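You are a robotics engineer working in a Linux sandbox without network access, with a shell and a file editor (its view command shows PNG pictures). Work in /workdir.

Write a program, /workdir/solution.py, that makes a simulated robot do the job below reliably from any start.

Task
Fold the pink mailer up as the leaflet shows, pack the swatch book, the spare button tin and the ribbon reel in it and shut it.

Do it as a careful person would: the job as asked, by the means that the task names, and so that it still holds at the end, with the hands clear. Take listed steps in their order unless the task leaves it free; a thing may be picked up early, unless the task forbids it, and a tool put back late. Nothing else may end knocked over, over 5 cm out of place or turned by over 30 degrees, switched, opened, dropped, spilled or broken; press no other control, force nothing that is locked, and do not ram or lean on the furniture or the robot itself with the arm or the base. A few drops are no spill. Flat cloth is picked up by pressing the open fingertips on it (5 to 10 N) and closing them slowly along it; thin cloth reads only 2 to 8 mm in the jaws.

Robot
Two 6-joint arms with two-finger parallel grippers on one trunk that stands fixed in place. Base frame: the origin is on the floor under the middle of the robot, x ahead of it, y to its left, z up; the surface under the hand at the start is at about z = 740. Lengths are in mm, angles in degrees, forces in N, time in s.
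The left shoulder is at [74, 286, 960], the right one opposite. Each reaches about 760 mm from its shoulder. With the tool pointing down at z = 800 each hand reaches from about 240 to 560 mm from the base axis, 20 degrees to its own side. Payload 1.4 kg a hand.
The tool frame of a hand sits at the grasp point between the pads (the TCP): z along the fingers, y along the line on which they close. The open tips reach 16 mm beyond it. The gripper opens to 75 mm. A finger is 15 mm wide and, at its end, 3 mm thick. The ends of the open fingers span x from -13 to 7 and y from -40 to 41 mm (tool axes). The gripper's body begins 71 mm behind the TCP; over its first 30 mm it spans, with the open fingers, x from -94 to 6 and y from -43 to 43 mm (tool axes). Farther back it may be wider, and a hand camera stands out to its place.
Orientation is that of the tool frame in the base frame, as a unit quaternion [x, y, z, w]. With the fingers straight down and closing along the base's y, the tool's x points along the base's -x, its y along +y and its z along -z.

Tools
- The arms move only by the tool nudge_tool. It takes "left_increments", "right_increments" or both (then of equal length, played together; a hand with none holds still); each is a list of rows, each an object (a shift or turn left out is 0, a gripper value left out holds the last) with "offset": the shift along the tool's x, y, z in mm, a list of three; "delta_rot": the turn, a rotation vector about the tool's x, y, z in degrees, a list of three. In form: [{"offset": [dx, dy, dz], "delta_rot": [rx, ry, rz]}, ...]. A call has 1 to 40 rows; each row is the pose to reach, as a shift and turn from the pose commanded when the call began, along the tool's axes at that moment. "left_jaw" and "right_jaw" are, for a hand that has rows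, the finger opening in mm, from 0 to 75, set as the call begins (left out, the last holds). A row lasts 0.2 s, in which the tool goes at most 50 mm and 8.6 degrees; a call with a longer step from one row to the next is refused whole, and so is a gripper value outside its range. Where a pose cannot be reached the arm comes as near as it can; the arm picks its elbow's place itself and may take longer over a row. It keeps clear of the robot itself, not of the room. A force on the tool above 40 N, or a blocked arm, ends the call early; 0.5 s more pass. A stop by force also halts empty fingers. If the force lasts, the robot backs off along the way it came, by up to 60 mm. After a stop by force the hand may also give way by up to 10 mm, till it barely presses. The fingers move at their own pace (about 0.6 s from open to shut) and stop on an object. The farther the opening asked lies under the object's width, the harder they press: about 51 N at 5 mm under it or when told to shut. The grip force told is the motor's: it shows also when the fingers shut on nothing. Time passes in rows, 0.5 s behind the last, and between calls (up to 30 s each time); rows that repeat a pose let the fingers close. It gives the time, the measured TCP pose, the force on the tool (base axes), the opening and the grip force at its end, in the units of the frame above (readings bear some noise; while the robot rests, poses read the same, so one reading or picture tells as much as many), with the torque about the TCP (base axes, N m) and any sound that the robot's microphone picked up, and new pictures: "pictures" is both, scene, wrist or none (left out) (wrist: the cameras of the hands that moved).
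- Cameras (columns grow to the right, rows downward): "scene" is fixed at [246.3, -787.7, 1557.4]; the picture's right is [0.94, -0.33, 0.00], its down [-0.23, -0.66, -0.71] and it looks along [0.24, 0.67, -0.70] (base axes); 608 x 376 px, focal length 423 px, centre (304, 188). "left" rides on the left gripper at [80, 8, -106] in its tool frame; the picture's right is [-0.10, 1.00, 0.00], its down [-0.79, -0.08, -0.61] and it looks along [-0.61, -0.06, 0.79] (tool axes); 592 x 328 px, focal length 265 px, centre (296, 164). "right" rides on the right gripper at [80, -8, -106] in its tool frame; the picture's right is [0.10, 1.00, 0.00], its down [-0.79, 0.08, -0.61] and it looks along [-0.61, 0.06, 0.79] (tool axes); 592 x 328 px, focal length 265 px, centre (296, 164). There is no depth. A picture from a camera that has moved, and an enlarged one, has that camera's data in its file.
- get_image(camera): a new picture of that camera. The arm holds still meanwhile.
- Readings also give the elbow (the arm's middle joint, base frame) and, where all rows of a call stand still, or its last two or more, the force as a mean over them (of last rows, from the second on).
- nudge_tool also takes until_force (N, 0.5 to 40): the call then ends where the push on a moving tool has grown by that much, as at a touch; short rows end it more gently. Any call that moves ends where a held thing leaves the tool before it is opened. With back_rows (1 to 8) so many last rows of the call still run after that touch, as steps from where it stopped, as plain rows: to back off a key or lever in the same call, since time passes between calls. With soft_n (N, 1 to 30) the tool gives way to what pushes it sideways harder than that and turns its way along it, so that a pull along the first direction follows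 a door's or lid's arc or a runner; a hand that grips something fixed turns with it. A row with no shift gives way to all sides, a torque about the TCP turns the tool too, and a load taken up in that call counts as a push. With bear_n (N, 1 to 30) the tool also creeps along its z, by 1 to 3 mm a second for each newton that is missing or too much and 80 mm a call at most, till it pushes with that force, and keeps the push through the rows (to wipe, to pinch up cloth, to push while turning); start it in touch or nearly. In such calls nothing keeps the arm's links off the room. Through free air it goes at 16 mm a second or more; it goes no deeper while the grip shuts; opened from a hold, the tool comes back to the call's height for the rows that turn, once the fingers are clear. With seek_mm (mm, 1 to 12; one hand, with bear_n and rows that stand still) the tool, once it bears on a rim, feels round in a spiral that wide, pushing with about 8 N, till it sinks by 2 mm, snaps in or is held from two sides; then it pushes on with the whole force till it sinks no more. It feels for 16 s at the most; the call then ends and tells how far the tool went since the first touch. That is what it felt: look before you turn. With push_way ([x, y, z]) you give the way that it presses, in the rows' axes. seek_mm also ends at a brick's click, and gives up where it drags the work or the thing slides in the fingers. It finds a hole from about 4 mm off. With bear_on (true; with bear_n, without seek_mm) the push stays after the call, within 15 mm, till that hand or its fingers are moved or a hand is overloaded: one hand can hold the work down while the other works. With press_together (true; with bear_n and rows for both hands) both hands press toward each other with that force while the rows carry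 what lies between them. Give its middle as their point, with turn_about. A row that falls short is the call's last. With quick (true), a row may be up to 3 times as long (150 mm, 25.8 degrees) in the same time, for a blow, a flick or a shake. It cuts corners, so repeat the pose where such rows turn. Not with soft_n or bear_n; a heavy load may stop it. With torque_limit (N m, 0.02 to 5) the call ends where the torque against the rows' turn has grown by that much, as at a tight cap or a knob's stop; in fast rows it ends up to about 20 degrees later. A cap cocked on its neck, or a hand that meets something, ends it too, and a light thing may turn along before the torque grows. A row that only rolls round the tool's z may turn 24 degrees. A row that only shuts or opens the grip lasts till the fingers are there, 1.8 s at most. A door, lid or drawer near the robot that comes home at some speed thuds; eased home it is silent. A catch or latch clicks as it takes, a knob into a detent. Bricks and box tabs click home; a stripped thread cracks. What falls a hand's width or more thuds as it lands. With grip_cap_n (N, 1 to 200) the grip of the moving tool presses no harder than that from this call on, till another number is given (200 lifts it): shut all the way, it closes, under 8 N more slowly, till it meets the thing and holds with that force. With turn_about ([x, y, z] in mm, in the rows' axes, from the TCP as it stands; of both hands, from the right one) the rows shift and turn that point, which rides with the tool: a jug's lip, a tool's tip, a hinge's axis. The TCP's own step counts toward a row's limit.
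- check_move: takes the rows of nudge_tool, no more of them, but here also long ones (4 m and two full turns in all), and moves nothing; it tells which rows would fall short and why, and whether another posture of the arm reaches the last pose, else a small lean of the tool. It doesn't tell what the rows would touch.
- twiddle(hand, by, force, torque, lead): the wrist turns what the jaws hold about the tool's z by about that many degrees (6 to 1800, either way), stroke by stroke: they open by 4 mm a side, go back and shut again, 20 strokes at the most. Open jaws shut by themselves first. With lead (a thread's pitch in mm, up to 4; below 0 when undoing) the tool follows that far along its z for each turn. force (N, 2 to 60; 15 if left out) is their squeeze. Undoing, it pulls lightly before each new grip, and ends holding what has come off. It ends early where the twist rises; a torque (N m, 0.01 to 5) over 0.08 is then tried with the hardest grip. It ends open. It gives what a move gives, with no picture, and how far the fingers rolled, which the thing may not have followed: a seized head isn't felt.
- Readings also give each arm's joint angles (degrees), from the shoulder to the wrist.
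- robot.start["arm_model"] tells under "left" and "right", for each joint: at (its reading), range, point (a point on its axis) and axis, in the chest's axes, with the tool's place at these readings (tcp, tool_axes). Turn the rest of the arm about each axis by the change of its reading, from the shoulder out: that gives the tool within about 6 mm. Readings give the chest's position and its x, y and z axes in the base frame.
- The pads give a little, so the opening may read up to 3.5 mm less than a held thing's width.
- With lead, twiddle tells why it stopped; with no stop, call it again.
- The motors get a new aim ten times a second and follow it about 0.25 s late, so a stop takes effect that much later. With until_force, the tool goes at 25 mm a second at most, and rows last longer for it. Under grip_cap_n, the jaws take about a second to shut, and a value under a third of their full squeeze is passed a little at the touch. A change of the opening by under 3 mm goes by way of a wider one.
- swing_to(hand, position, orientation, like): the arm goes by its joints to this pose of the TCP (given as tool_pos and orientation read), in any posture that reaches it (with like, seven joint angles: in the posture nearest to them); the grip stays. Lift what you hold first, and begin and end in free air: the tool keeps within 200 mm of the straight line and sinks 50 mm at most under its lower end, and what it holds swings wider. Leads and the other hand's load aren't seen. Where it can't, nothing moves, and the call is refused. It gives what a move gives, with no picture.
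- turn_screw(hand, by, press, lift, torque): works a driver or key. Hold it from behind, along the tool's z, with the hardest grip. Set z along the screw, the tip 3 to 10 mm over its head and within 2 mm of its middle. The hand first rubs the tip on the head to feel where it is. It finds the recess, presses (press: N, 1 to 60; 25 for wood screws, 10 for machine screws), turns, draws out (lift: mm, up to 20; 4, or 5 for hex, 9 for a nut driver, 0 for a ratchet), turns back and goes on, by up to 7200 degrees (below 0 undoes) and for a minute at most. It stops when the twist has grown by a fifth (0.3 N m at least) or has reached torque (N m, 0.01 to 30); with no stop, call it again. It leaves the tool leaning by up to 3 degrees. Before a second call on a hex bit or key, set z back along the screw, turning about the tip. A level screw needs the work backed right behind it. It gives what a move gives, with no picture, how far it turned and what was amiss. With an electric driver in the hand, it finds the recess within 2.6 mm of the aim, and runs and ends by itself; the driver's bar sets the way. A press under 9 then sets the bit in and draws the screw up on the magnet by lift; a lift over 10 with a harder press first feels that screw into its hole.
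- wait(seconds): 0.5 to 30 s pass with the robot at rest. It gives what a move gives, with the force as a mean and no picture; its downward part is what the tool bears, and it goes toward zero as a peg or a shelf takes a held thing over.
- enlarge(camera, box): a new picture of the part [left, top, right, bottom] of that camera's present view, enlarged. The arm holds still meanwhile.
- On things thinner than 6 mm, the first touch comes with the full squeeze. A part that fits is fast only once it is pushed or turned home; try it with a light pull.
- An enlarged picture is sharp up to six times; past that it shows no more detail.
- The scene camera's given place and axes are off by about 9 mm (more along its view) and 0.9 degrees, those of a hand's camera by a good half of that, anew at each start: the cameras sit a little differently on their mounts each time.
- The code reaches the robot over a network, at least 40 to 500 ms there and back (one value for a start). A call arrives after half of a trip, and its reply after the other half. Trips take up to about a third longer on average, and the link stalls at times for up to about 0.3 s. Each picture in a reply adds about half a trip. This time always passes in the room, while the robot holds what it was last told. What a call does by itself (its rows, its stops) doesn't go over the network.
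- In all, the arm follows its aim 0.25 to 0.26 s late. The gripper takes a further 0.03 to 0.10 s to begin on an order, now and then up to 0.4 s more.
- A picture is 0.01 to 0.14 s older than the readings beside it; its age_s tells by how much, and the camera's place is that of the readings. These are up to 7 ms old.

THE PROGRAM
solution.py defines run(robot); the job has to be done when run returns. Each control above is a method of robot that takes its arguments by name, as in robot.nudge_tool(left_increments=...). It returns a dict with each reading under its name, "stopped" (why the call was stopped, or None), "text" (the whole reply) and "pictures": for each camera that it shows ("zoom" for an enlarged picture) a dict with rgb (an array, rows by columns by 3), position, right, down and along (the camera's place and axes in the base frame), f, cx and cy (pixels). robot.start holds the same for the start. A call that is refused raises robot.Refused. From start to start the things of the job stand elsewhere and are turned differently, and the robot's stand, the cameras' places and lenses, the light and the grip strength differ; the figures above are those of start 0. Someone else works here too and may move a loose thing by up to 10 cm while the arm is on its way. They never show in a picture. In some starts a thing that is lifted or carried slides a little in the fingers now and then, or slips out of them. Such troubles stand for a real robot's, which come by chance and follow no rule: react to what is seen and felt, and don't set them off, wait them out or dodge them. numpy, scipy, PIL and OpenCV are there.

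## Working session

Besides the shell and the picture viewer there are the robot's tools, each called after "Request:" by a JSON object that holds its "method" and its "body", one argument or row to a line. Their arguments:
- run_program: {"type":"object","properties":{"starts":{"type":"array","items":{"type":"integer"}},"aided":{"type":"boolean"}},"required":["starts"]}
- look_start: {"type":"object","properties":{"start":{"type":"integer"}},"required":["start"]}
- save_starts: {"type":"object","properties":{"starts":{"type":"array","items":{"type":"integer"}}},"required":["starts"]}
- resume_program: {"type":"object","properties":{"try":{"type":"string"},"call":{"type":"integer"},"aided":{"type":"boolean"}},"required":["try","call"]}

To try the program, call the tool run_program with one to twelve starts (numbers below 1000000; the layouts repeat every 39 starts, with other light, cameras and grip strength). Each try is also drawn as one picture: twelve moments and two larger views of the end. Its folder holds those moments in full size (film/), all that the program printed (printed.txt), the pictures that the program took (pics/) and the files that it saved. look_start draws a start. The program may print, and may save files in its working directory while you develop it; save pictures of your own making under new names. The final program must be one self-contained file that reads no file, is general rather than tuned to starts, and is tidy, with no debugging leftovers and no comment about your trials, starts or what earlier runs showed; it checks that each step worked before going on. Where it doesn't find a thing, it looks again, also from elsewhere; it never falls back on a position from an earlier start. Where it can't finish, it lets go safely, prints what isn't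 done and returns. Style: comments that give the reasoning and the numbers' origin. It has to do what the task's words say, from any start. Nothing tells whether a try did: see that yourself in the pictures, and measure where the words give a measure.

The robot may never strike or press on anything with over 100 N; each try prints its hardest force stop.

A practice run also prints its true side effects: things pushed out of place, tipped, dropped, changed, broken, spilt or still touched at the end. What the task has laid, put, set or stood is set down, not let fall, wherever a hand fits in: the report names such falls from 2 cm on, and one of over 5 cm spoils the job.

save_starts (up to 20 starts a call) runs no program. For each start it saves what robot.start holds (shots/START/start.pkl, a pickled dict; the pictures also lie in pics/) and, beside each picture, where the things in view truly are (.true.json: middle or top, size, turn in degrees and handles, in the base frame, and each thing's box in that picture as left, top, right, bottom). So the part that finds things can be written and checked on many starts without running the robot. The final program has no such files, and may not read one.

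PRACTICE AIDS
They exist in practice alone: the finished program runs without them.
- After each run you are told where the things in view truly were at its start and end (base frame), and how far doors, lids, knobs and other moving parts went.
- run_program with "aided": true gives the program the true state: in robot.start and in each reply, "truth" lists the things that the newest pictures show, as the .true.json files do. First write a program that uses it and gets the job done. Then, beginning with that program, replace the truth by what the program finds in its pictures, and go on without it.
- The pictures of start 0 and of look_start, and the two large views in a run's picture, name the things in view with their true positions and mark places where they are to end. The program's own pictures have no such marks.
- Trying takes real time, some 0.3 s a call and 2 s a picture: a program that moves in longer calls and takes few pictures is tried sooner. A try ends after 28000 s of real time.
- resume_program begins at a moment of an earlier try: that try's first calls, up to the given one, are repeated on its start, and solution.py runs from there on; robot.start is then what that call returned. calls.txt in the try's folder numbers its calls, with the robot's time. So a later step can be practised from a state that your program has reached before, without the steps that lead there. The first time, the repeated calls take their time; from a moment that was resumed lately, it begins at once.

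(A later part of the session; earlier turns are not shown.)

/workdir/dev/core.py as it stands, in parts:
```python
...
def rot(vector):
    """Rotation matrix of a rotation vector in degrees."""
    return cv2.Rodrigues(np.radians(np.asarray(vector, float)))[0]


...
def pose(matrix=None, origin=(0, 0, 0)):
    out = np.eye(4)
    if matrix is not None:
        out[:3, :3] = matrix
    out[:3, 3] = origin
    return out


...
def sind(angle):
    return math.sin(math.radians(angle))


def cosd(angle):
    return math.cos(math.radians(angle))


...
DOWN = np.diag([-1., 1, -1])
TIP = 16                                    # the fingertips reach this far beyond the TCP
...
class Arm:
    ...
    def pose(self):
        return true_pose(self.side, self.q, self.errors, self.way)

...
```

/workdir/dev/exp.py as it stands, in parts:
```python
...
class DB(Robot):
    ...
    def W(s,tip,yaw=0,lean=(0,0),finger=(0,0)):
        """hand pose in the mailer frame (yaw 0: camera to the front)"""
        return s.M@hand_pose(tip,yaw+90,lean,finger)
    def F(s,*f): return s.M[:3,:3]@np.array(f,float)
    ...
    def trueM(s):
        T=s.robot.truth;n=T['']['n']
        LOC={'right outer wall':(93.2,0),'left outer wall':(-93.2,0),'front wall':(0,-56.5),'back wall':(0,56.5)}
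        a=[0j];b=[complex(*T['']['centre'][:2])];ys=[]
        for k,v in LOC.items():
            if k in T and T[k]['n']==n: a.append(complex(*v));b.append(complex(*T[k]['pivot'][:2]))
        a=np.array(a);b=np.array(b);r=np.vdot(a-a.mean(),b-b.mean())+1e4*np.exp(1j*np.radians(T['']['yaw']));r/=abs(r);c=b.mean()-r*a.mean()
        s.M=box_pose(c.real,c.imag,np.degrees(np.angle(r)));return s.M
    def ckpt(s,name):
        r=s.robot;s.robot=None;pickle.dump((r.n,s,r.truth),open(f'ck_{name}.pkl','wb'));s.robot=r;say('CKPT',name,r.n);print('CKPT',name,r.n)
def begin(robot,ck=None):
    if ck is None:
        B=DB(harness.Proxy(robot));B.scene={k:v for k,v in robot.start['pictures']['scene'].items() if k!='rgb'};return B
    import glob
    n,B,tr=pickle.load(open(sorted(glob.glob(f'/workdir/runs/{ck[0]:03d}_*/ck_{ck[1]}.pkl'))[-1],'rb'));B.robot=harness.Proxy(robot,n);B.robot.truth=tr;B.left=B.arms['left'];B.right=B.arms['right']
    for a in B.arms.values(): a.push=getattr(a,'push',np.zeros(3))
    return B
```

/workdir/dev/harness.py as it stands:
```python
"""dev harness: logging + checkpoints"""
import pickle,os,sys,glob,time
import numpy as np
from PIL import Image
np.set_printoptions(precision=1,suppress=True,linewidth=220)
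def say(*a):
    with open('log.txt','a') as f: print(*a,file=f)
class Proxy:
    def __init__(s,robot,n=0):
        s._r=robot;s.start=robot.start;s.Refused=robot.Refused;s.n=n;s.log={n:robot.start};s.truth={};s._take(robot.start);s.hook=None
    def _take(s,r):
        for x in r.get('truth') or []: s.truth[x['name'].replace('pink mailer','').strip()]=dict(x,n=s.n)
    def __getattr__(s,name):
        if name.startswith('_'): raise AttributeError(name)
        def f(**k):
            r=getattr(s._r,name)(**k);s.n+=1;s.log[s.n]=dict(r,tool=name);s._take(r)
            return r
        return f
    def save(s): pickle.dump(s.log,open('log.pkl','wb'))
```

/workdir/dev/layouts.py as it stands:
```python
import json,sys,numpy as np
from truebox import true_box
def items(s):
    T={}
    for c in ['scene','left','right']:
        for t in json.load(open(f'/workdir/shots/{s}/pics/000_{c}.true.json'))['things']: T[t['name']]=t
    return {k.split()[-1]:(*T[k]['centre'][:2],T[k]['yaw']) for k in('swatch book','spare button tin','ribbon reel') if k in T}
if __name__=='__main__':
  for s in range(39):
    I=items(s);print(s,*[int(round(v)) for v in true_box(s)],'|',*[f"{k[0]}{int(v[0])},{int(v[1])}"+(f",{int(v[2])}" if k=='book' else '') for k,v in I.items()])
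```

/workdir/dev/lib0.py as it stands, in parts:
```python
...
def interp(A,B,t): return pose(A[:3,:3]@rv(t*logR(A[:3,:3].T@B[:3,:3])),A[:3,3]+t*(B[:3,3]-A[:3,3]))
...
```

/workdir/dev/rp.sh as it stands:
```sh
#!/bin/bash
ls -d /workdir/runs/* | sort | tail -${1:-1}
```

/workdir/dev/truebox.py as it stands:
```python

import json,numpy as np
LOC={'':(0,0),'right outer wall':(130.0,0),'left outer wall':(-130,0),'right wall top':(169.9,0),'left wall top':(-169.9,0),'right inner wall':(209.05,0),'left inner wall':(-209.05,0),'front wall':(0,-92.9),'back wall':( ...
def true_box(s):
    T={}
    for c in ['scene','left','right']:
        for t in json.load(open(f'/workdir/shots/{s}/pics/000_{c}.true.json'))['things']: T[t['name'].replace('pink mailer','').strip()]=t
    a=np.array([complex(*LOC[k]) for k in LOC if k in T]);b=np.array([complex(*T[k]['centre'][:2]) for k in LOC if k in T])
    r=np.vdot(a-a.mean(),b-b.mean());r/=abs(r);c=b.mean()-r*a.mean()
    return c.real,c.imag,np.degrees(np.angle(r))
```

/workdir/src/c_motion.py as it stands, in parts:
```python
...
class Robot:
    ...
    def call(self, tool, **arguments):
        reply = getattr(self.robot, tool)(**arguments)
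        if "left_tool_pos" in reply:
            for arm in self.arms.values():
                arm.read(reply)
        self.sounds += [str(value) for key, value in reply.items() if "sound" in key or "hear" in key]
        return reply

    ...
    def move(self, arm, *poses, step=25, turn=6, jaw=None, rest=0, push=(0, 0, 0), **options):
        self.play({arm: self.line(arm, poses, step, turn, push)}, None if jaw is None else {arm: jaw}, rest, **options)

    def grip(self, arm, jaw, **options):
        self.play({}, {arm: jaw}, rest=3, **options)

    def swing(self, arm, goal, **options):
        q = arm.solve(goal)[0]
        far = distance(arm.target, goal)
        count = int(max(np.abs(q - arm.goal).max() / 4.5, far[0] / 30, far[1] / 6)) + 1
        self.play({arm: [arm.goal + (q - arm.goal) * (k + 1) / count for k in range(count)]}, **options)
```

```bash
cd /workdir; cat solution.py; echo ------; cat runs/024_start16/solution.py; cat runs/028_start16/log.txt | head -80; cd dev; python3 layouts.py
```

```text
import sys
sys.path.insert(0,'/workdir/dev')
from exp import *
def run(robot):
    B=begin(robot,(26,'hold'))
    try: go(B)
    finally: B.robot.save()
def go(B):
    L,R=B.left,B.right;W=B.W;F=B.F
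    B.grip(R,70)
    G=B.M@pose(rot([0,0,-90]),(45,-56.5,0))
    f=lambda r,z:G[:3,:3]@[r,0,z]
    def Q(r,z,A,c):
        A=A@rot([0,0,90])@DOWN
        return G@pose(A,np.array([r,0,z])-A@[c,-35,TIP])
    Y=lambda a:rot([0,0,a]);Ln=lambda a:rot([0,a,0]);S=lambda a:rot([-a,0,0])
    P=lambda r,z:Q(r,z,Ln(8),0)
    def spin(l,y,s,sg=1):
        A0=Ln(l)@S(sg)@Y(y*sg);A1=S(-s*sg)@A0;A2=Y(-(y+10)*sg)@A1
        return [A0,A1,A2,Ln(42-l)@A2]
    V={'a':(-6.5,4,12,spin(5,4,16)),
       'b':(-6.5,4,14,spin(5,4,22)),
       'c':(-6.5,3,12,spin(5,4,16)),
       'd':(-6.5,3,14,spin(8,6,20)),
       'e':(6,3.5,12,spin(5,4,14,-1)[:3]),
       'f':(0,3.5,12,[Ln(5),Ln(45)]),
       }
    B.swing(R,P(82,100))
    for name,(c,N,h,As) in V.items():
        out=[]
        try:
            A=Ln(6)
            B.move(R,Q(81,20,A,c));B.move(R,Q(79,-1,A,c),step=5,push=f(0,-1.5))
            B.move(R,Q(72,-1,A,c),step=4,push=f(-3,-1))
            B.move(R,Q(72,18,A,c),step=4,push=f(-3,.7));B.move(R,Q(72,1,A,c),step=3,push=f(-3,0))
            B.move(R,Q(77,2,A,c),step=5);B.zoom(R,[6,-35,16],80);out.append(B.robot.truth['front wall']['now'])
            B.move(R,Q(77,-1,As[0],c),step=5,push=f(0,-1.5))
            B.move(R,Q(72,-1,As[0],c),step=4,push=f(-N,-1))
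            for A in As:
                B.move(R,Q(72,h,A,c),step=4,turn=4,push=f(-N,.7));p=apply(inverse(G)@R.pose,[c,-35,TIP]);out.append(p[[0,2]].round(0).tolist())
            B.move(R,Q(60,18,A,c),step=5);B.zoom(R,[6,-35,16],80)
        except Trouble as e: out.append(str(e)[:60]);R.push=np.zeros(3)
        say('RES',name,out,'tilt',B.robot.truth['']['tilt'],B.robot.truth['front wall']['now'])
        B.move(R,P(90,18),step=10);B.move(R,P(85,30),P(60,30));B.move(R,P(60,2),step=8,push=f(0,-4));B.move(R,P(60,30),P(85,30))
------
import sys
sys.path.insert(0,'/workdir/dev')
from exp import *
def run(robot):
    B=begin(robot,(15,'cal'))
    try: go(B)
    finally: B.robot.save()
def go(B):
    L,R=B.left,B.right;W=B.W;F=B.F
    B.grip(L,0);B.grip(R,30)
    H=lambda y,z:W((-30,y,z),-60,(-15,25))
    B.swing(L,H(72,80))
    B.move(L,H(72,8));B.move(L,H(72,2),step=8,push=F(0,0,-16))
    G=B.M@pose(rot([0,0,-90]),(45,-56.5,0))
    P=lambda r,z,l=6,roll=3,yaw=4:G@hand_pose((r,0,z),yaw+90,(l,roll),(-6.5,-15))
    f=lambda r,z:G[:3,:3]@[r,0,z]
    see=lambda:B.see((0,-60,30),150)
    B.swing(R,P(82,100))
    B.move(R,P(81,20));B.move(R,P(81,-1),step=5,push=f(0,-1.5))
    B.move(R,P(72,-1),step=4,push=f(-3.5,-1))
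    B.move(R,P(72,16),step=4,push=f(-3.5,.7));see()
    B.move(R,P(72,16,6,-22),step=4,turn=4,push=f(-3.5,.7));see()
    B.move(R,P(72,16,15,-22,-12),P(72,16,40,-22,-12),step=4,turn=4,push=f(-3.5,.7));see()
    B.move(R,P(56,16,45,-10,-5),step=4,push=f(-1,.5));see()
    if B.robot.truth['front wall']['now']<1.5: return
    B.move(L,H(72,25));B.move(L,H(-38,35));B.move(L,H(-38,2),step=6,push=F(0,0,-16));see()
    A=lambda t:P(58*cosd(t)+2*sind(t),58*sind(t)-2*cosd(t),np.interp(t,[45,150],[45,10]),0,0)
    B.move(R,A(25),step=4,push=f(-2,3));see()
    def arc(a,b):
        for t in np.linspace(a,b,int(abs(a-b)/15)+2)[1:]:
            k=3 if b>a else 0
            B.move(R,A(t),step=8,push=f(-k*sind(t),k*cosd(t)))
    arc(25,80);see();arc(80,25);see()
    B.move(L,H(-38,20));B.move(L,H(35,20));B.move(L,H(35,2),step=8,push=F(0,0,-16))
    B.ckpt('under')
    cur=25
    for top in(110,135,160,178):
        B.tag=f'to{top}'
        arc(cur,top);see()
        cur=top/2-15
        B.move(R,*[A(t) for t in np.arange(top,cur-1,-10)],step=10);see()
    B.call('wait',seconds=30);see()
    arc(cur,178);B.call('wait',seconds=20);see()
    B.move(R,*[A(t) for t in np.arange(top,cur-1,-10)],step=10);see()
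    B.call('wait',seconds=30);see()
[66]  r tip[  62.2 -531.7  196.7] off[-2.  -0.6 -0.1] F[0.3 0.3 0.1] Fr[0.4 0.3 0.4] o70.0 
[67]  r tip[  46.1 -103.8  106.4] off[1.1 0.1 1.5] F[-0.1 -0.3  0.1] Fr[-0.4  0.3  0.5] o70.0 
[68]  r tip[  38.3 -105.3   24.1] off[-0.2 -2.6  0.5] F[ 0.1  0.3 -0. ] Fr[-1.3 -0.9  0.1] o70.0 
[69]  r tip[  35.8 -107.6    2.2] off[-2.7 -6.9 -0.4] F[ 0.2  0.6 -1. ] Fr[-0.5 -1.2  4.5] o70.0 
[70]  r tip[ 39.1 -92.4   3.9] off[0.6 1.2 1.2] F[ 0.2  2.7 -1.4] Fr[-0.7 -4.1  1.1] o70.3 
[71]  r tip[ 40.  -91.1  18.6] off[ 1.5  2.5 -3.1] F[0.3 2.5 1.1] Fr[ 1.6 -1.3 -1.4] o70.3 
[72]  r tip[ 39.1 -92.1   7. ] off[0.6 1.6 2.3] F[ 0.   2.6 -0.3] Fr[ 0.1 -2.7 -0.1] o70.3 
[73]  r tip[ 36.8 -97.3   4.3] off[-1.7  1.4 -1.3] F[-0.1 -0.6  0.8] Fr[1.1 1.1 0.3] o70.0 
[75]  r tip[  36.8 -101.1    2.8] off[ 0.7 -1.9  0.6] F[-0.2 -0.2 -1. ] Fr[ 1.2 -0.4  1.2] o70.0 
[76]  r tip[ 38.1 -92.1   3.7] off[2.  2.1 1.5] F[-0.1  3.5 -0.9] Fr[-0.2 -4.3  1.5] o70.3 
[77]  r tip[ 38.5 -91.2  10.7] off[ 2.4  2.9 -4.4] F[0.  3.1 2. ] Fr[ 0.7 -4.4 -1.3] o70.3 
[78]  r tip[ 37.7 -91.5  10.5] off[ 2.1  2.7 -2.1] F[-0.1  3.2  1.8] Fr[ 1.1 -1.8 -1.2] o70.3 
[79]  r tip[ 43.6 -90.2  16. ] off[-0.6  2.7  3.4] F[ 0.1  4.1 -0.3] Fr[ 0.1 -6.6 -0.2] o70.3 
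[80]  r tip[ 43.9 -97.3  34.7] off[-0.3  3.   0.8] F[-0.5  2.3  1.9] Fr[ 1.1 -0.6 -0.8] o70.2 
[81]  r tip[ 46.2 -97.7  32.9] off[ 2.1 -9.3 -7. ] F[-0.5  1.3  0.2] Fr[-0.3 -1.6  0. ] o70.2 
RES a [1.0, [69.0, 7.0], [69.0, 9.0], [69.0, 15.0], [69.0, 13.0]] tilt 4 1.9
[83]  r tip[  46.8 -111.5   24.8] off[1.8 0.3 1.9] F[-0.1  0.  -0.3] Fr[-0.7 -1.5  0.7] o70.0 
[84]  r tip[ 48.3 -80.4  39.2] off[3.3 1.4 4.3] F[-0.1  0.4 -1.1] Fr[-1.1 -1.7  0.3] o70.0 
[85]  r tip[ 42.6 -91.    5.1] off[-2.3 -9.  -1.7] F[ 0.1  0.9 -3.2] Fr[0.  0.3 6.1] o70.0 
[86]  r tip[  43.8 -107.3   32.9] off[-1.2 -0.5 -2. ] F[0.1 0.2 0. ] Fr[1.8 0.7 0.3] o70.0 
[87]  r tip[  41.2 -102.9   27.5] off[ 2.7 -0.2  3.9] F[-0.2  0.3 -1.4] Fr[-0.7 -1.5  0.8] o70.0 
[88]  r tip[  36.6 -107.     2.3] off[-1.9 -6.3 -0.4] F[ 0.1  0.6 -1.4] Fr[-1.3 -1.3  5.9] o70.0 
[89]  r tip[ 39.7 -92.2   4.3] off[1.2 1.5 1.6] F[ 0.1  2.6 -1.3] Fr[-0.8 -3.5  1.5] o70.3 
[90]  r tip[ 40.1 -91.6  17.6] off[ 1.6  2.1 -4.1] F[0.3 2.5 1.4] Fr[-0.6 -2.  -0.4] o70.2 
[91]  r tip[ 39.3 -92.    8.1] off[0.8 1.7 3.4] F[-0.   2.7 -0.2] Fr[-0.  -2.7  0.5] o70.3 
[92]  r tip[ 37.2 -97.3   4.3] off[-1.3  1.4 -1.4] F[ 0.  -0.2  0.6] Fr[ 1.9  1.6 -0.6] o70.0 
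[94]  r tip[  37.6 -100.5    2.5] off[ 1.5 -1.3  0.4] F[-0.2 -0.  -0.9] Fr[-1.6 -1.1  1.4] o70.0 
[95]  r tip[ 37.9 -91.9   3.6] off[1.8 2.2 1.4] F[ 0.1  3.7 -1.2] Fr[-0.7 -6.3  1.7] o70.3 
[96]  r tip[ 38.6 -91.2  14.3] off[ 2.5  2.9 -2.8] F[0.  3.4 1.4] Fr[ 0.6 -4.3 -1.1] o70.3 
[97]  r tip[ 38.5 -91.   12.3] off[ 2.9  3.1 -1.3] F[-0.6  2.7  2.3] Fr[ 1.2 -1.5 -0.1] o70.3 
[98]  r tip[ 45.1 -90.6  16.3] off[1.  2.3 2.7] F[-0.3  3.7  0.1] Fr[-0.4 -5.7  0.5] o70.3 
[99]  r tip[ 44.3 -96.3  35.5] off[0.2 3.5 0.3] F[-0.9  1.6  2.4] Fr[ 2.3 -1.2 -1.4] o70.2 
[100]  r tip[ 46.7 -97.4  32.1] off[ 2.5 -9.6 -7. ] F[-0.2  1.9 -0.4] Fr[ 0.1 -1.2 -0.2] o70.2 
RES b [1.3, [69.0, 11.0], [69.0, 12.0], [70.0, 16.0], [68.0, 14.0]] tilt 4 2.3
[102]  r tip[  45.7 -109.9   24.9] off[0.7 1.9 2. ] F[-0.1 -0.2  0.1] Fr[-1.6 -0.8 -0.1] o70.0 
[103]  r tip[ 47.9 -79.4  38.1] off[2.9 2.4 3.2] F[-0.   0.2 -0.5] Fr[-1.7 -2.   0.1] o70.0 
[104]  r tip[ 42.2 -90.5   5.4] off[-2.7 -8.5 -1.4] F[ 0.1  0.8 -3.1] Fr[0.3 1.7 7.1] o70.0 
[105]  r tip[  42.2 -105.1   31.5] off[-2.8  1.7 -3.3] F[ 0.1 -0.8  1.7] Fr[1.5 2.3 0. ] o70.0 
[106]  r tip[  40.4 -101.3   27.7] off[1.9 1.4 4. ] F[-0.   0.2 -0.6] Fr[-0.8 -2.6  0.3] o70.0 
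[107]  r tip[  36.5 -106.4    2.4] off[-2.  -5.7 -0.3] F[ 0.2  0.6 -1. ] Fr[ 0.2 -1.   5.3] o70.0 
[108]  r tip[ 39.1 -92.3   4.1] off[0.5 1.3 1.4] F[ 0.1  2.5 -0.7] Fr[-1.6 -4.3  2.1] o70.3 
[109]  r tip[ 39.8 -90.9  18.9] off[ 1.3  2.8 -2.8] F[0.2 2.3 1.5] Fr[ 1.3 -1.9 -0.4] o70.3 
[110]  r tip[ 38.9 -92.    6.3] off[0.4 1.6 1.6] F[0.  2.5 0.3] Fr[-0.2 -3.4  0.5] o70.2 
[111]  r tip[ 36.7 -96.2   4.4] off[-1.8  2.5 -1.2] F[ 0.1 -0.4  0.9] Fr[ 1.1  1.4 -0.4] o70.0 
[113]  r tip[  36.4 -100.7    2.5] off[ 0.4 -1.5  0.4] F[-0.1 -0.1 -0.9] Fr[-1.  -1.4  1.2] o70.0 
[114]  r tip[ 37.7 -92.2   3.6] off[1.6 2.  1.5] F[ 0.   2.6 -0.9] Fr[ 0.1 -4.7  0.9] o70.3 
[115]  r tip[ 38.5 -91.7  10.4] off[ 2.4  2.5 -4.8] F[0.  2.3 2.1] Fr[ 0.2 -2.  -0.5] o70.3 
[116]  r tip[ 37.2 -92.   10. ] off[ 1.6  2.1 -2.6] F[-0.2  2.3  2.1] Fr[ 1.3 -1.2 -0.2] o70.2 
[117]  r tip[ 43.5 -90.8  14.6] off[-0.7  2.1  2. ] F[ 0.3  3.2 -0.2] Fr[-2.3 -5.2  0. ] o70.3 
[118]  r tip[ 43.8 -98.5  32.7] off[-0.4  1.9 -1.2] F[-0.3  1.9  1.8] Fr[ 0.3 -1.4  0. ] o70.2 
[119]  r tip[ 45.8 -98.3  31.2] off[ 1.7 -9.9 -8.7] F[-0.8  0.5  1.3] Fr[ 0.8 -2.  -0.5] o70.0 
RES c [0.8, [70.0, 7.0], [70.0, 9.0], [70.0, 14.0], [70.0, 11.0]] tilt 4 1.6
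[121]  r tip[  47.  -111.5   24.4] off[1.9 0.3 1.5] F[-0.2 -0.1 -0. ] Fr[-1.5 -1.7  0.2] o70.0 
[122]  r tip[ 48.6 -81.9  38.1] off[ 3.6 -0.1  3.3] F[-0.3  0.2 -1. ] Fr[-0.4 -0.6 -0.4] o70.0 
[123]  r tip[ 42.  -91.2   5.4] off[-2.9 -9.2 -1.4] F[ 0.   0.7 -3.1] Fr[ 0.3 -1.2  7. ] o70.0 
[124]  r tip[  44.7 -107.7   31.9] off[-0.3 -0.9 -3. ] F[-0.2 -0.1  0.3] Fr[ 1.2  2.6 -0.7] o70.0 
[125]  r tip[  41.8 -103.2   26.1] off[ 3.3 -0.5  2.4] F[-0.4  0.1 -1. ] Fr[-0.8 -1.7  0.2] o70.0 
[126]  r tip[  36.8 -106.     2.5] off[-1.7 -5.3 -0.1] F[-0.   0.2 -0.6] Fr[-1.4 -2.   5. ] o70.0 
[127]  r tip[ 40.1 -92.5   3.8] off[1.6 1.1 1.1] F[ 0.1  2.9 -1.1] Fr[-1.  -4.9  1.2] o70.3 
[128]  r tip[ 40.5 -91.3  17.3] off[ 2.   2.4 -4.3] F[0.1 2.2 1.9] Fr[ 0.4 -2.9 -1.1] o70.2 
[129]  r tip[ 39.9 -92.    7.2] off[1.4 1.7 2.6] F[-0.1  2.6  0.1] Fr[ 0.4 -3.5  0.3] o70.3 
[130]  r tip[ 36.3 -97.9   4.2] off[-2.2  0.8 -1.5] F[ 0.1 -0.1  0.9] Fr[2.9 2.6 0.6] o70.0 
[132]  r tip[ 33.3 -99.8   4.9] off[-1.6 -0.1  1. ] F[ 0.   0.2 -1.7] Fr[1.2 1.7 2.1] o70.0 
[133]  r tip[ 38.3 -81.7   9.7] off[ 3.4 13.   5.8] F[ 0.1  1.2 -1.1] Fr[-0.7 -1.2  0. ] o70.0 
[134]  r tip[ 38.9 -72.9  23.8] off[ 4.  21.8  4.8] F[ 0.3 -0.4  1.2] Fr[ 0.9  0.9 -0.9] o70.0 
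[135]  r tip[ 36.5 -71.   21.8] off[ 2.7 23.7  6.6] F[-0.1 -0.7  1.9] Fr[ 0.4  1.  -0.6] o70.0 
[136]  r tip[ 48.4 -64.9  27.7] off[ 4.8 28.1 12.5] F[ 0.2 -0.1 -0.1] Fr[-0.8 -1.   0.4] o70.0 
[137]  r tip[ 44.2 -83.6  47.9] off[ 0.6 16.1 13. ] F[-0.4 -0.8  1.2] Fr[ 1.4  1.2 -0.1] o70.0 
[138]  r tip[ 44.8 -87.7  40.4] off[1.3 0.  1.5] F[-0.   0.  -0.5] Fr[-1.1 -0.5  0.9] o70.0 
RES d [0.4, [50.0, 16.0], [48.0, 18.0], [44.0, 23.0], [55.0, 25.0]] tilt 0 -0.1
[140]  r tip[  45.8 -112.4   25. ] off[ 0.8 -0.6  2.1] F[-0.1  0.2 -0.8] Fr[-1.6 -2.8  0.2] o70.0 
[141]  r tip[ 46.4 -80.6  38.8] off[1.4 1.2 3.9] F[-0.   0.  -0.4] Fr[-1.5 -1.6  0.9] o70.0 
[142]  r tip[ 41.8 -91.4   5.3] off[-3.1 -9.4 -1.5] F[ 0.   0.8 -2.7] Fr[1.2 0.3 5.6] o70.0 
[143]  r tip[  43.1 -106.6   33.9] off[-1.9  0.2 -1. ] F[0.2 0.1 0.3] Fr[ 0.8  1.4 -0.6] o70.0 
[144]  r tip[  52.8 -102.    26.8] off[1.8 0.6 3.1] F[-0.4 -0.4  0. ] Fr[-1.1 -1.8  0.7] o70.0 
[145]  r tip[  48.2 -106.5    2.4] off[-2.7 -5.8 -0.3] F[ 0.1  0.3 -0.8] Fr[-0.5 -1.7  3.9] o70.0 
[146]  r tip[ 51.4 -92.1   4.2] off[0.4 1.5 1.5] F[ 0.3  2.9 -1.2] Fr[ 0.1 -2.9  1.3] o70.3 
[147]  r tip[ 51.8 -91.2  19.1] off[ 0.8  2.5 -2.5] F[0.3 2.5 1.4] Fr[ 0.7 -2.1 -1.2] o70.3 
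[148]  r tip[ 50.9 -92.    7.5] off[-0.1  1.7  2.8] F[0.  2.5 0.4] Fr[ 0.3 -2.9 -0.1] o70.3 
[149]  r tip[ 48.7 -98.    3.9] off[-2.3  0.7 -1.7] F[ 0.  -0.2  1. ] Fr[1.4 1.5 0.1] o70.0 
0 308 -106 -66 | b437,315,-179 t501,-237 r426,-396
1 345 -17 -91 | b463,406,6 t465,-368 r474,-256
2 360 117 -78 | b403,454,-42 t284,-92 r473,-288
3 366 -72 -28 | b286,309,80 t520,-279 r334,-289
4 354 -69 -75 | b309,319,-56 t376,-366 r568,-219
5 462 91 -11 | b350,376,20 t583,-149 r510,-219
6 420 -69 -56 | b352,321,-46 t318,-422 r492,-421
7 518 87 9 | b339,550,-156 t488,-276 r400,-218
8 455 207 -9 | b315,510,5 t479,-171 r503,-343
9 285 12 -100 | b472,306,27 t467,-245 r328,-317
10 477 13 -158 | b334,255,78 t377,-386 r344,-183
11 421 38 -71 | b475,311,-41 t312,-234 r398,-268
12 407 86 -61 | b347,465,-83 t417,-173 r287,-219
13 397 -66 -79 | b392,347,140 t330,-305 r568,-297
14 400 16 -104 | b383,391,45 t329,-287 r558,-221
15 359 21 -78 | b436,341,-110 t519,-206 r386,-317
16 399 109 -14 | b300,452,52 t408,-145 r335,-71
17 442 132 -78 | b348,433,154 t393,-122 r376,-256
18 332 -60 -53 | b290,272,-103 t240,-338 r409,-421
19 451 152 -51 | b427,470,175 t423,-271 r437,-350
20 321 1 -88 | b516,305,72 t236,-213 r472,-276
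21 401 76 -114 | b378,419,96 t334,-435 r378,-239
22 480 119 -67 | b265,307,-130 t409,-236 r486,-363
23 403 -35 -67 | b444,338,4 t296,-288 r414,-282
24 439 136 -174 | b332,355,-39 t335,-294 r574,-188
25 449 128 166 | b321,336,129 t258,-246 r243,-145
26 421 25 -100 | b326,299,-29 t329,-436 r519,-372
27 394 -29 -65 | b390,272,88 t323,-272 r536,-369
28 415 -72 -78 | b305,291,-41 t347,-296 r547,-382
29 305 -90 -99 | b300,247,-90 t368,-366 r525,-336
30 460 18 -42 | b356,301,-101 t385,-255 r491,-324
31 384 109 -61 | b445,527,-136 t329,-224 r424,-225
32 468 211 -12 | b341,574,33 t546,-160 r323,-21
33 383 31 -82 | b352,351,-55 t433,-304 r561,-203
34 443 79 -168 | b327,409,166 t304,-221 r383,-239
35 366 128 -72 | b508,424,176 t504,-158 r373,-211
36 411 67 -89 | b556,295,-53 t301,-125 r342,-296
37 390 -27 -120 | b412,349,24 t496,-347 r340,-332
38 373 97 -159 | b419,321,165 t370,-286 r528,-265
```

View /workdir/start0/pics/000_scene.png

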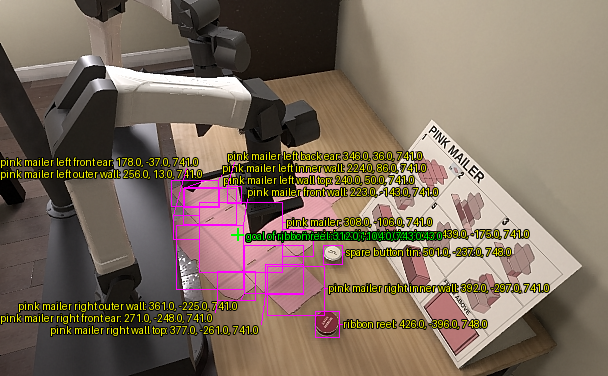

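```bash
cd /workdir; cat > solution.py <<'E'
import sys
sys.path.insert(0,'/workdir/dev')
from exp import *
def run(robot):
    B=begin(robot,(26,'hold'))
    try: go(B)
    finally: B.robot.save()
def go(B):
    L,R=B.left,B.right;W=B.W;F=B.F
    B.grip(R,70)
    H=lambda y,z:W((-30,y,z),-60,(-15,25))
    G=B.M@pose(rot([0,0,-90]),(45,-56.5,0))
    f=lambda r,z:G[:3,:3]@[r,0,z]
    def Q(r,z,A,c=0,j=-35):
        A=A@rot([0,0,90])@DOWN
        return G@pose(A,np.array([r,0,z])-A@[c,j,TIP])
    Y=lambda a:rot([0,0,a]);Ln=lambda a:rot([0,a,0]);S=lambda a:rot([-a,0,0])
    P=lambda r,z:Q(r,z,Ln(8),0)
    def spin(l,y,s,sg=1):
        A0=Ln(l)@S(sg)@Y(y*sg);A1=S(-s*sg)@A0;A2=Y(-(y+10)*sg)@A1
        return [A0,A1,A2,Ln(42-l)@A2]
    see=lambda:B.see((0,-60,30),150)
    B.swing(R,P(82,100))
    c,N,h,As=(-6.5,4,14,spin(5,4,18))
    A=Ln(6)
    B.move(R,Q(81,20,A,c));B.move(R,Q(79,-1,A,c),step=5,push=f(0,-1.5))
    B.move(R,Q(72,-1,A,c),step=4,push=f(-3,-1))
    B.move(R,Q(72,18,A,c),step=4,push=f(-3,.7));B.move(R,Q(72,1,A,c),step=3,push=f(-3,0))
    B.move(R,Q(77,2,A,c),step=5)
    B.move(R,Q(77,-1,As[0],c),step=5,push=f(0,-1.5))
    B.move(R,Q(72,-1,As[0],c),step=4,push=f(-N,-1))
    for A in As: B.move(R,Q(72,h,A,c),step=4,turn=4,push=f(-N,.7))
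    B.move(R,Q(56,14,A,c),step=5,push=f(-1,.5));see()
    if B.robot.truth['front wall']['now']<1: return
    B.move(R,Q(54,8,Ln(45)),step=5,push=f(-1,.5));see()
    B.move(L,H(72,25));B.move(L,H(-38,35));B.move(L,H(-38,2),step=6,push=F(0,0,-16));see()
    A=lambda t:Q(58*cosd(t)+2*sind(t),58*sind(t)-2*cosd(t),Ln(np.interp(t,[45,150],[45,10])),0,-np.interp(t,[25,70],[35,0]))
    B.move(R,A(25),step=4,push=f(-2,3));see()
    A=lambda t:Q(58*cosd(t)-2*sind(t),58*sind(t)-2*cosd(t),Ln(np.interp(t,[45,150],[45,10])),0,-35)
    def arc(a,b):
        for t in np.linspace(a,b,int(abs(a-b)/15)+2)[1:]:
            k=3 if b>a else 0
            B.move(R,A(t),step=8,push=f(-k*sind(t),k*cosd(t)))
    arc(25,80);see();arc(80,25);see()
    B.ckpt('under')
E
echo ok
```

```text
ok
```

Request:
{"method": "resume_program", "body": {
  "try": "026_start16",
  "call": 65,
  "aided": true
}}

```text
start 16: the program ran to its end; ended at 207 s after 34 calls; force stops 0; side effects: mailer is still touched; picture: runs/029_start16/film.png
truly, at the start (base frame, mm): pink mailer middle [399.0, 109.0, 741.0], turned -14.0 degrees; swatch book middle [300.0, 452.0, 748.0], turned 52.0 degrees; pink mailer inside top [400.0, 113.0, 743.0], turned -14.0 degrees; spare button tin middle [408.0, -145.0, 748.0], turned -2.0 degrees; ribbon reel middle [335.0, -71.0, 748.0], turned -163.0 degrees; pink mailer left front ear middle [264.0, 49.0, 741.0], turned to -0.0 degrees (shut 90.0, open 0.0); pink mailer front wall middle [376.0, 19.0, 741.0], turned to 0.0 degrees (shut 90.0, open 0.0); pink mailer left back ear middle [309.0, 226.0, 741.0], turned to 0.0 degrees (shut 90.0, open 0.0); pink mailer left lid wing middle [338.0, 314.0, 741.0], turned to 0.0 degrees (shut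 90.0, open 0.0); pink mailer left outer wall middle [273.0, 141.0, 741.0], turned to -0.0 degrees (shut 90.0, open 0.0); pink mailer left wall top middle [234.0, 151.0, 741.0], turned to 0.0 degrees (shut 90.0, open 0.0); pink mailer back wall middle [421.0, 200.0, 741.0], turned to -0.0 degrees (shut 90.0, open 0.0); pink mailer left inner wall middle [196.0, 161.0, 741.0], turned to 0.0 degrees (shut 90.0, open 0.0); pink mailer lid middle [444.0, 288.0, 741.0], turned to -0.0 degrees (shut 90.0, open 0.0); pink mailer right front ear middle [488.0, -8.0, 741.0], turned to -0.0 degrees (shut 90.0, open 0.0); pink mailer tuck flap middle [465.0, 373.0, 741.0], turned to -0.0 degrees (shut 90.0, open 0.0)
truly, at the end (base frame, mm): pink mailer middle [396.0, 113.0, 741.0], turned -12.0 degrees; swatch book middle [300.0, 452.0, 748.0], turned 52.0 degrees; pink mailer inside top [396.0, 117.0, 743.0], turned -12.0 degrees; spare button tin middle [408.0, -145.0, 748.0], turned -2.0 degrees; ribbon reel middle [335.0, -71.0, 748.0], turned -163.0 degrees; pink mailer front wall middle [378.0, 28.0, 761.0], turned to 32.8 degrees (shut 90.0, open 0.0); pink mailer right front ear middle [491.0, 5.0, 761.0], turned to -0.0 degrees (shut 90.0, open 0.0); pink mailer left outer wall middle [268.0, 140.0, 742.0], turned to 0.6 degrees (shut 90.0, open 0.0); pink mailer left front ear middle [265.0, 53.0, 761.0], turned to -0.0 degrees (shut 90.0, open 0.0); pink mailer back wall middle [415.0, 204.0, 741.0], turned to -0.0 degrees (shut 90.0, open 0.0); pink mailer left wall top middle [229.0, 148.0, 742.0], turned to -0.0 degrees (shut 90.0, open 0.0); pink mailer left back ear middle [302.0, 226.0, 742.0], turned to 0.8 degrees (shut 90.0, open 0.0); pink mailer right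 outer wall middle [523.0, 86.0, 742.0], turned to 0.0 degrees (shut 90.0, open 0.0); pink mailer left inner wall middle [191.0, 156.0, 743.0], turned to -0.0 degrees (shut 90.0, open 0.0); pink mailer right wall top middle [562.0, 78.0, 742.0], turned to -0.0 degrees (shut 90.0, open 0.0); pink mailer right back ear middle [527.0, 179.0, 742.0], turned to 0.0 degrees (shut 90.0, open 0.0)
truly, parts that move: pink mailer left front ear turns from 90 (shut) to 0 (open) degrees: -0 at the start, -0 to -0 on the way, -0 at the end; pink mailer front wall turns from 90 (shut) to 0 (open) degrees: 0 at the start, 0 to 68.9 on the way, 32.8 at the end; pink mailer left back ear turns from 90 (shut) to 0 (open) degrees: 0 at the start, 0 to 0.8 on the way, 0.8 at the end; pink mailer left lid wing turns from 90 (shut) to 0 (open) degrees: 0 at the start, 0 to 0 on the way, 0 at the end; pink mailer left outer wall turns from 90 (shut) to 0 (open) degrees: -0 at the start, -0.2 to 0.7 on the way, 0.6 at the end; pink mailer left wall top turns from 90 (shut) to 0 (open) degrees: 0 at the start, 0 to 0 on the way, -0 at the end; pink mailer back wall turns from 90 (shut) to 0 (open) degrees: -0 at the start, -0 to 5.8 on the way, -0 at the end; pink mailer left inner wall turns from 90 (shut) to 0 (open) degrees: 0 at the start, 0 to 0 on the way, -0 at the end
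CKPT under 99
```

```bash
cd /workdir; cat > solution.py <<'E'
import sys
sys.path.insert(0,'/workdir/dev')
from exp import *
def run(robot):
    B=begin(robot,(29,'under'))
    try: go(B)
    finally: B.robot.save()
def go(B):
    L,R=B.left,B.right;W=B.W;F=B.F
    H=lambda y,z:W((-30,y,z),-60,(-15,25))
    B.move(L,H(-38,20));B.trueM();B.move(L,H(38,20));B.move(L,H(38,2),step=8,push=F(0,0,-16))
    G=B.M@pose(rot([0,0,-90]),(45,-56.5,0))
    f=lambda r,z:G[:3,:3]@[r,0,z]
    def Q(r,z,A,c=0,j=0):
        A=A@rot([0,0,90])@DOWN
        return G@pose(A,np.array([r,0,z])-A@[c,j,TIP])
    Ln=lambda a:rot([0,a,0])
    see=lambda:B.see((0,-60,30),150)
    B.move(R,Q(85,20,Ln(45),0,-35));B.move(R,Q(85,20,Ln(45)),jaw=0,rest=2)
    A=lambda t:Q(56*cosd(t)+3*sind(t),56*sind(t)-3*cosd(t),Ln(np.interp(t,[45,150],[45,10])))
    B.move(R,A(20),step=8)
    def arc(a,b):
        for t in np.linspace(a,b,int(abs(a-b)/20)+2)[1:]:
            k=3 if b>a else 0
            B.move(R,A(t),step=8,push=f(-k*sind(t),k*cosd(t)))
    cur=20
    for top in(110,135,160,178):
        B.tag=f'to{top}'
        arc(cur,top);see()
        cur=top/2-20
        B.move(R,*[A(t) for t in np.arange(top,cur-1,-10)],step=10);see()
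    B.call('wait',seconds=30);see()
    arc(cur,178);B.call('wait',seconds=20);see()
    B.move(R,*[A(t) for t in np.arange(top,cur-1,-10)],step=10);see()
    B.call('wait',seconds=30);see()
    B.ckpt('over')
E
echo ok
```

```text
ok
```

Request:
{"method": "resume_program", "body": {
  "try": "029_start16",
  "call": 99,
  "aided": true
}}

```text
start 16: the program ran to its end; ended at 369 s after 55 calls; force stops 0; side effects: mailer is still touched; picture: runs/030_start16/film.png
truly, at the start (base frame, mm): pink mailer middle [399.0, 109.0, 741.0], turned -14.0 degrees; swatch book middle [300.0, 452.0, 748.0], turned 52.0 degrees; pink mailer inside top [400.0, 113.0, 743.0], turned -14.0 degrees; spare button tin middle [408.0, -145.0, 748.0], turned -2.0 degrees; ribbon reel middle [335.0, -71.0, 748.0], turned -163.0 degrees; pink mailer left front ear middle [264.0, 49.0, 741.0], turned to -0.0 degrees (shut 90.0, open 0.0); pink mailer front wall middle [376.0, 19.0, 741.0], turned to 0.0 degrees (shut 90.0, open 0.0); pink mailer left back ear middle [309.0, 226.0, 741.0], turned to 0.0 degrees (shut 90.0, open 0.0); pink mailer left lid wing middle [338.0, 314.0, 741.0], turned to 0.0 degrees (shut 90.0, open 0.0); pink mailer left outer wall middle [273.0, 141.0, 741.0], turned to -0.0 degrees (shut 90.0, open 0.0); pink mailer left wall top middle [234.0, 151.0, 741.0], turned to 0.0 degrees (shut 90.0, open 0.0); pink mailer back wall middle [421.0, 200.0, 741.0], turned to -0.0 degrees (shut 90.0, open 0.0); pink mailer left inner wall middle [196.0, 161.0, 741.0], turned to 0.0 degrees (shut 90.0, open 0.0); pink mailer lid middle [444.0, 288.0, 741.0], turned to -0.0 degrees (shut 90.0, open 0.0); pink mailer right front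 ear middle [488.0, -8.0, 741.0], turned to -0.0 degrees (shut 90.0, open 0.0); pink mailer tuck flap middle [465.0, 373.0, 741.0], turned to -0.0 degrees (shut 90.0, open 0.0)
truly, at the end (base frame, mm): pink mailer middle [397.0, 112.0, 741.0], turned -11.0 degrees; swatch book middle [300.0, 452.0, 748.0], turned 52.0 degrees; pink mailer inside top [398.0, 116.0, 743.0], turned -11.0 degrees; spare button tin middle [408.0, -145.0, 748.0], turned -2.0 degrees; ribbon reel middle [335.0, -71.0, 748.0], turned -163.0 degrees; pink mailer front wall middle [385.0, 55.0, 778.0], turned to 87.8 degrees (shut 90.0, open 0.0); pink mailer back wall middle [416.0, 203.0, 741.0], turned to 0.0 degrees (shut 90.0, open 0.0); pink mailer right front ear middle [496.0, 27.0, 776.0], turned to -13.4 degrees (shut 90.0, open 0.0); pink mailer left back ear middle [302.0, 224.0, 742.0], turned to 0.7 degrees (shut 90.0, open 0.0); pink mailer left outer wall middle [270.0, 138.0, 742.0], turned to 0.1 degrees (shut 90.0, open 0.0); pink mailer right outer wall middle [524.0, 86.0, 742.0], turned to 0.0 degrees (shut 90.0, open 0.0); pink mailer left front ear middle [272.0, 72.0, 776.0], turned to -13.4 degrees (shut 90.0, open 0.0); pink mailer left wall top middle [230.0, 146.0, 742.0], turned to -0.0 degrees (shut 90.0, open 0.0); pink mailer lid middle [434.0, 293.0, 742.0], turned to 0.0 degrees (shut 90.0, open 0.0); pink mailer left lid wing middle [327.0, 314.0, 742.0], turned to 0.4 degrees (shut 90.0, open 0.0); pink mailer right back ear middle [528.0, 179.0, 742.0], turned to 0.0 degrees (shut 90.0, open 0.0)
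truly, parts that move: pink mailer left front ear turns from 90 (shut) to 0 (open) degrees: -0 at the start, -27.9 to -0 on the way, -13.4 at the end; pink mailer front wall turns from 90 (shut) to 0 (open) degrees: 0 at the start, 0 to 147.2 on the way, 87.8 at the end; pink mailer left back ear turns from 90 (shut) to 0 (open) degrees: 0 at the start, 0 to 0.8 on the way, 0.7 at the end; pink mailer left lid wing turns from 90 (shut) to 0 (open) degrees: 0 at the start, 0 to 0.5 on the way, 0.4 at the end; pink mailer left outer wall turns from 90 (shut) to 0 (open) degrees: -0 at the start, -0.2 to 0.7 on the way, 0.1 at the end; pink mailer left wall top turns from 90 (shut) to 0 (open) degrees: 0 at the start, 0 to 0 on the way, -0 at the end; pink mailer back wall turns from 90 (shut) to 0 (open) degrees: -0 at the start, -0 to 5.8 on the way, 0 at the end; pink mailer left inner wall turns from 90 (shut) to 0 (open) degrees: 0 at the start, 0 to 0 on the way, -0 at the end
CKPT over 154
```

```bash
cd /workdir; grep -B1 SEE $(sh dev/rp.sh)/log.txt | grep -v '^--' | cut -c1-170; python3 dev/show.py -s 0.5 -c 4 l
```

```text
[110] to110 r tip[ 44.4 -45.   52.3] off[-0.6 -4.9 -1.4] F[-0.1  2.8 -0.5] Fr[-1.5 -4.8  0. ] o0.0 
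   SEE 111: box [396.0, 113.0, 742.0] -12.0 0 {'front': 104, 'Lback ear': 1}
[112] to110 r tip[  43.5 -102.7   32.7] off[-1.5 -1.4 -1. ] F[-0.1  0.5 -0.1] Fr[ 1.3  0.3 -0.2] o0.0 
   SEE 113: box [396.0, 113.0, 741.0] -12.0 0 {'front': 52, 'Lback ear': 1}
[119] to135 r tip[ 46.9 -21.3  42.3] off[ 1.9 -2.3  0.5] F[-0.2  2.2 -2.2] Fr[-1.1 -5.3  1.4] o0.0 
   SEE 120: box [396.0, 113.0, 741.0] -12.0 0 {'front': 131, 'Lback ear': 1}
[121] to135 r tip[ 42.8 -92.5  39.2] off[-2.2 -1.4 -5. ] F[0.  0.1 0.3] Fr[0.5 1.1 0.1] o0.0 
   SEE 122: box [396.0, 113.0, 741.0] -12.0 0 {'front': 68, 'Lback ear': 1}
[128] to160 r tip[49.5 -6.6 39.8] off[ 4.5 -1.6 17.9] F[-0.4  2.5 -7.2] Fr[-1.5 -4.4  5.9] o0.0 
   SEE 129: box [396.0, 113.0, 741.0] -12.0 0 {'Lfront ear': -10, 'front': 140, 'Lback ear': 1, 'Rfront ear': -10}
[130] to160 r tip[ 42.6 -87.8  41.4] off[-2.4 -0.7 -5.6] F[ 0.1 -0.2  0.6] Fr[ 0.8 -0.   0.4] o0.0 
   SEE 131: box [396.0, 113.0, 741.0] -12.0 0 {'Lfront ear': -1, 'front': 78, 'Lback ear': 1, 'Rfront ear': -1}
[137] to178 r tip[50.9 -1.5 36.3] off[ 6.  -0.8 31.4] F[  0.1   4.  -10.4] Fr[ 0.8 -2.   9.6] o0.0 
   SEE 138: box [396.0, 113.0, 741.0] -12.0 0 {'Lfront ear': -20, 'front': 144, 'Lback ear': 1, 'Rfront ear': -20}
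[139] to178 r tip[ 43.1 -73.   48.8] off[-1.9 -2.  -5.4] F[-0.   0.1  0.3] Fr[ 0.8  0.8 -0.8] o0.0 
   SEE 140: box [396.0, 112.0, 741.0] -12.0 0 {'Lfront ear': -7, 'front': 83, 'Lback ear': 1, 'Rfront ear': -7}
   SEE 142: box [397.0, 112.0, 741.0] -12.0 0 {'Lfront ear': -7, 'front': 83, 'Lback ear': 1, 'Rfront ear': -7}
[148] to178 r tip[50.6 -1.2 34.4] off[ 5.7 -0.4 29.5] F[  0.1   3.7 -10.1] Fr[ 0.1 -2.7  9.5] o0.0 
   SEE 150: box [397.0, 112.0, 741.0] -12.0 0 {'Lfront ear': -28, 'front': 147, 'Lback ear': 1, 'Rfront ear': -28}
[151] to178 r tip[ 41.6 -72.2  49.3] off[-3.4 -1.2 -4.9] F[ 0.3 -0.2  1.3] Fr[ 0.8  2.1 -0.4] o0.0 
   SEE 152: box [397.0, 112.0, 741.0] -12.0 0 {'Lfront ear': -14, 'front': 88, 'Lback ear': 1, 'Rfront ear': -14}
   SEE 154: box [397.0, 112.0, 741.0] -11.0 0 {'Lfront ear': -13, 'front': 88, 'Lback ear': 1, 'Rfront ear': -13}
['111 zoom', '113 zoom', '120 zoom', '122 zoom', '129 zoom', '131 zoom', '138 zoom', '140 zoom', '142 zoom', '150 zoom', '152 zoom', '154 zoom']
```

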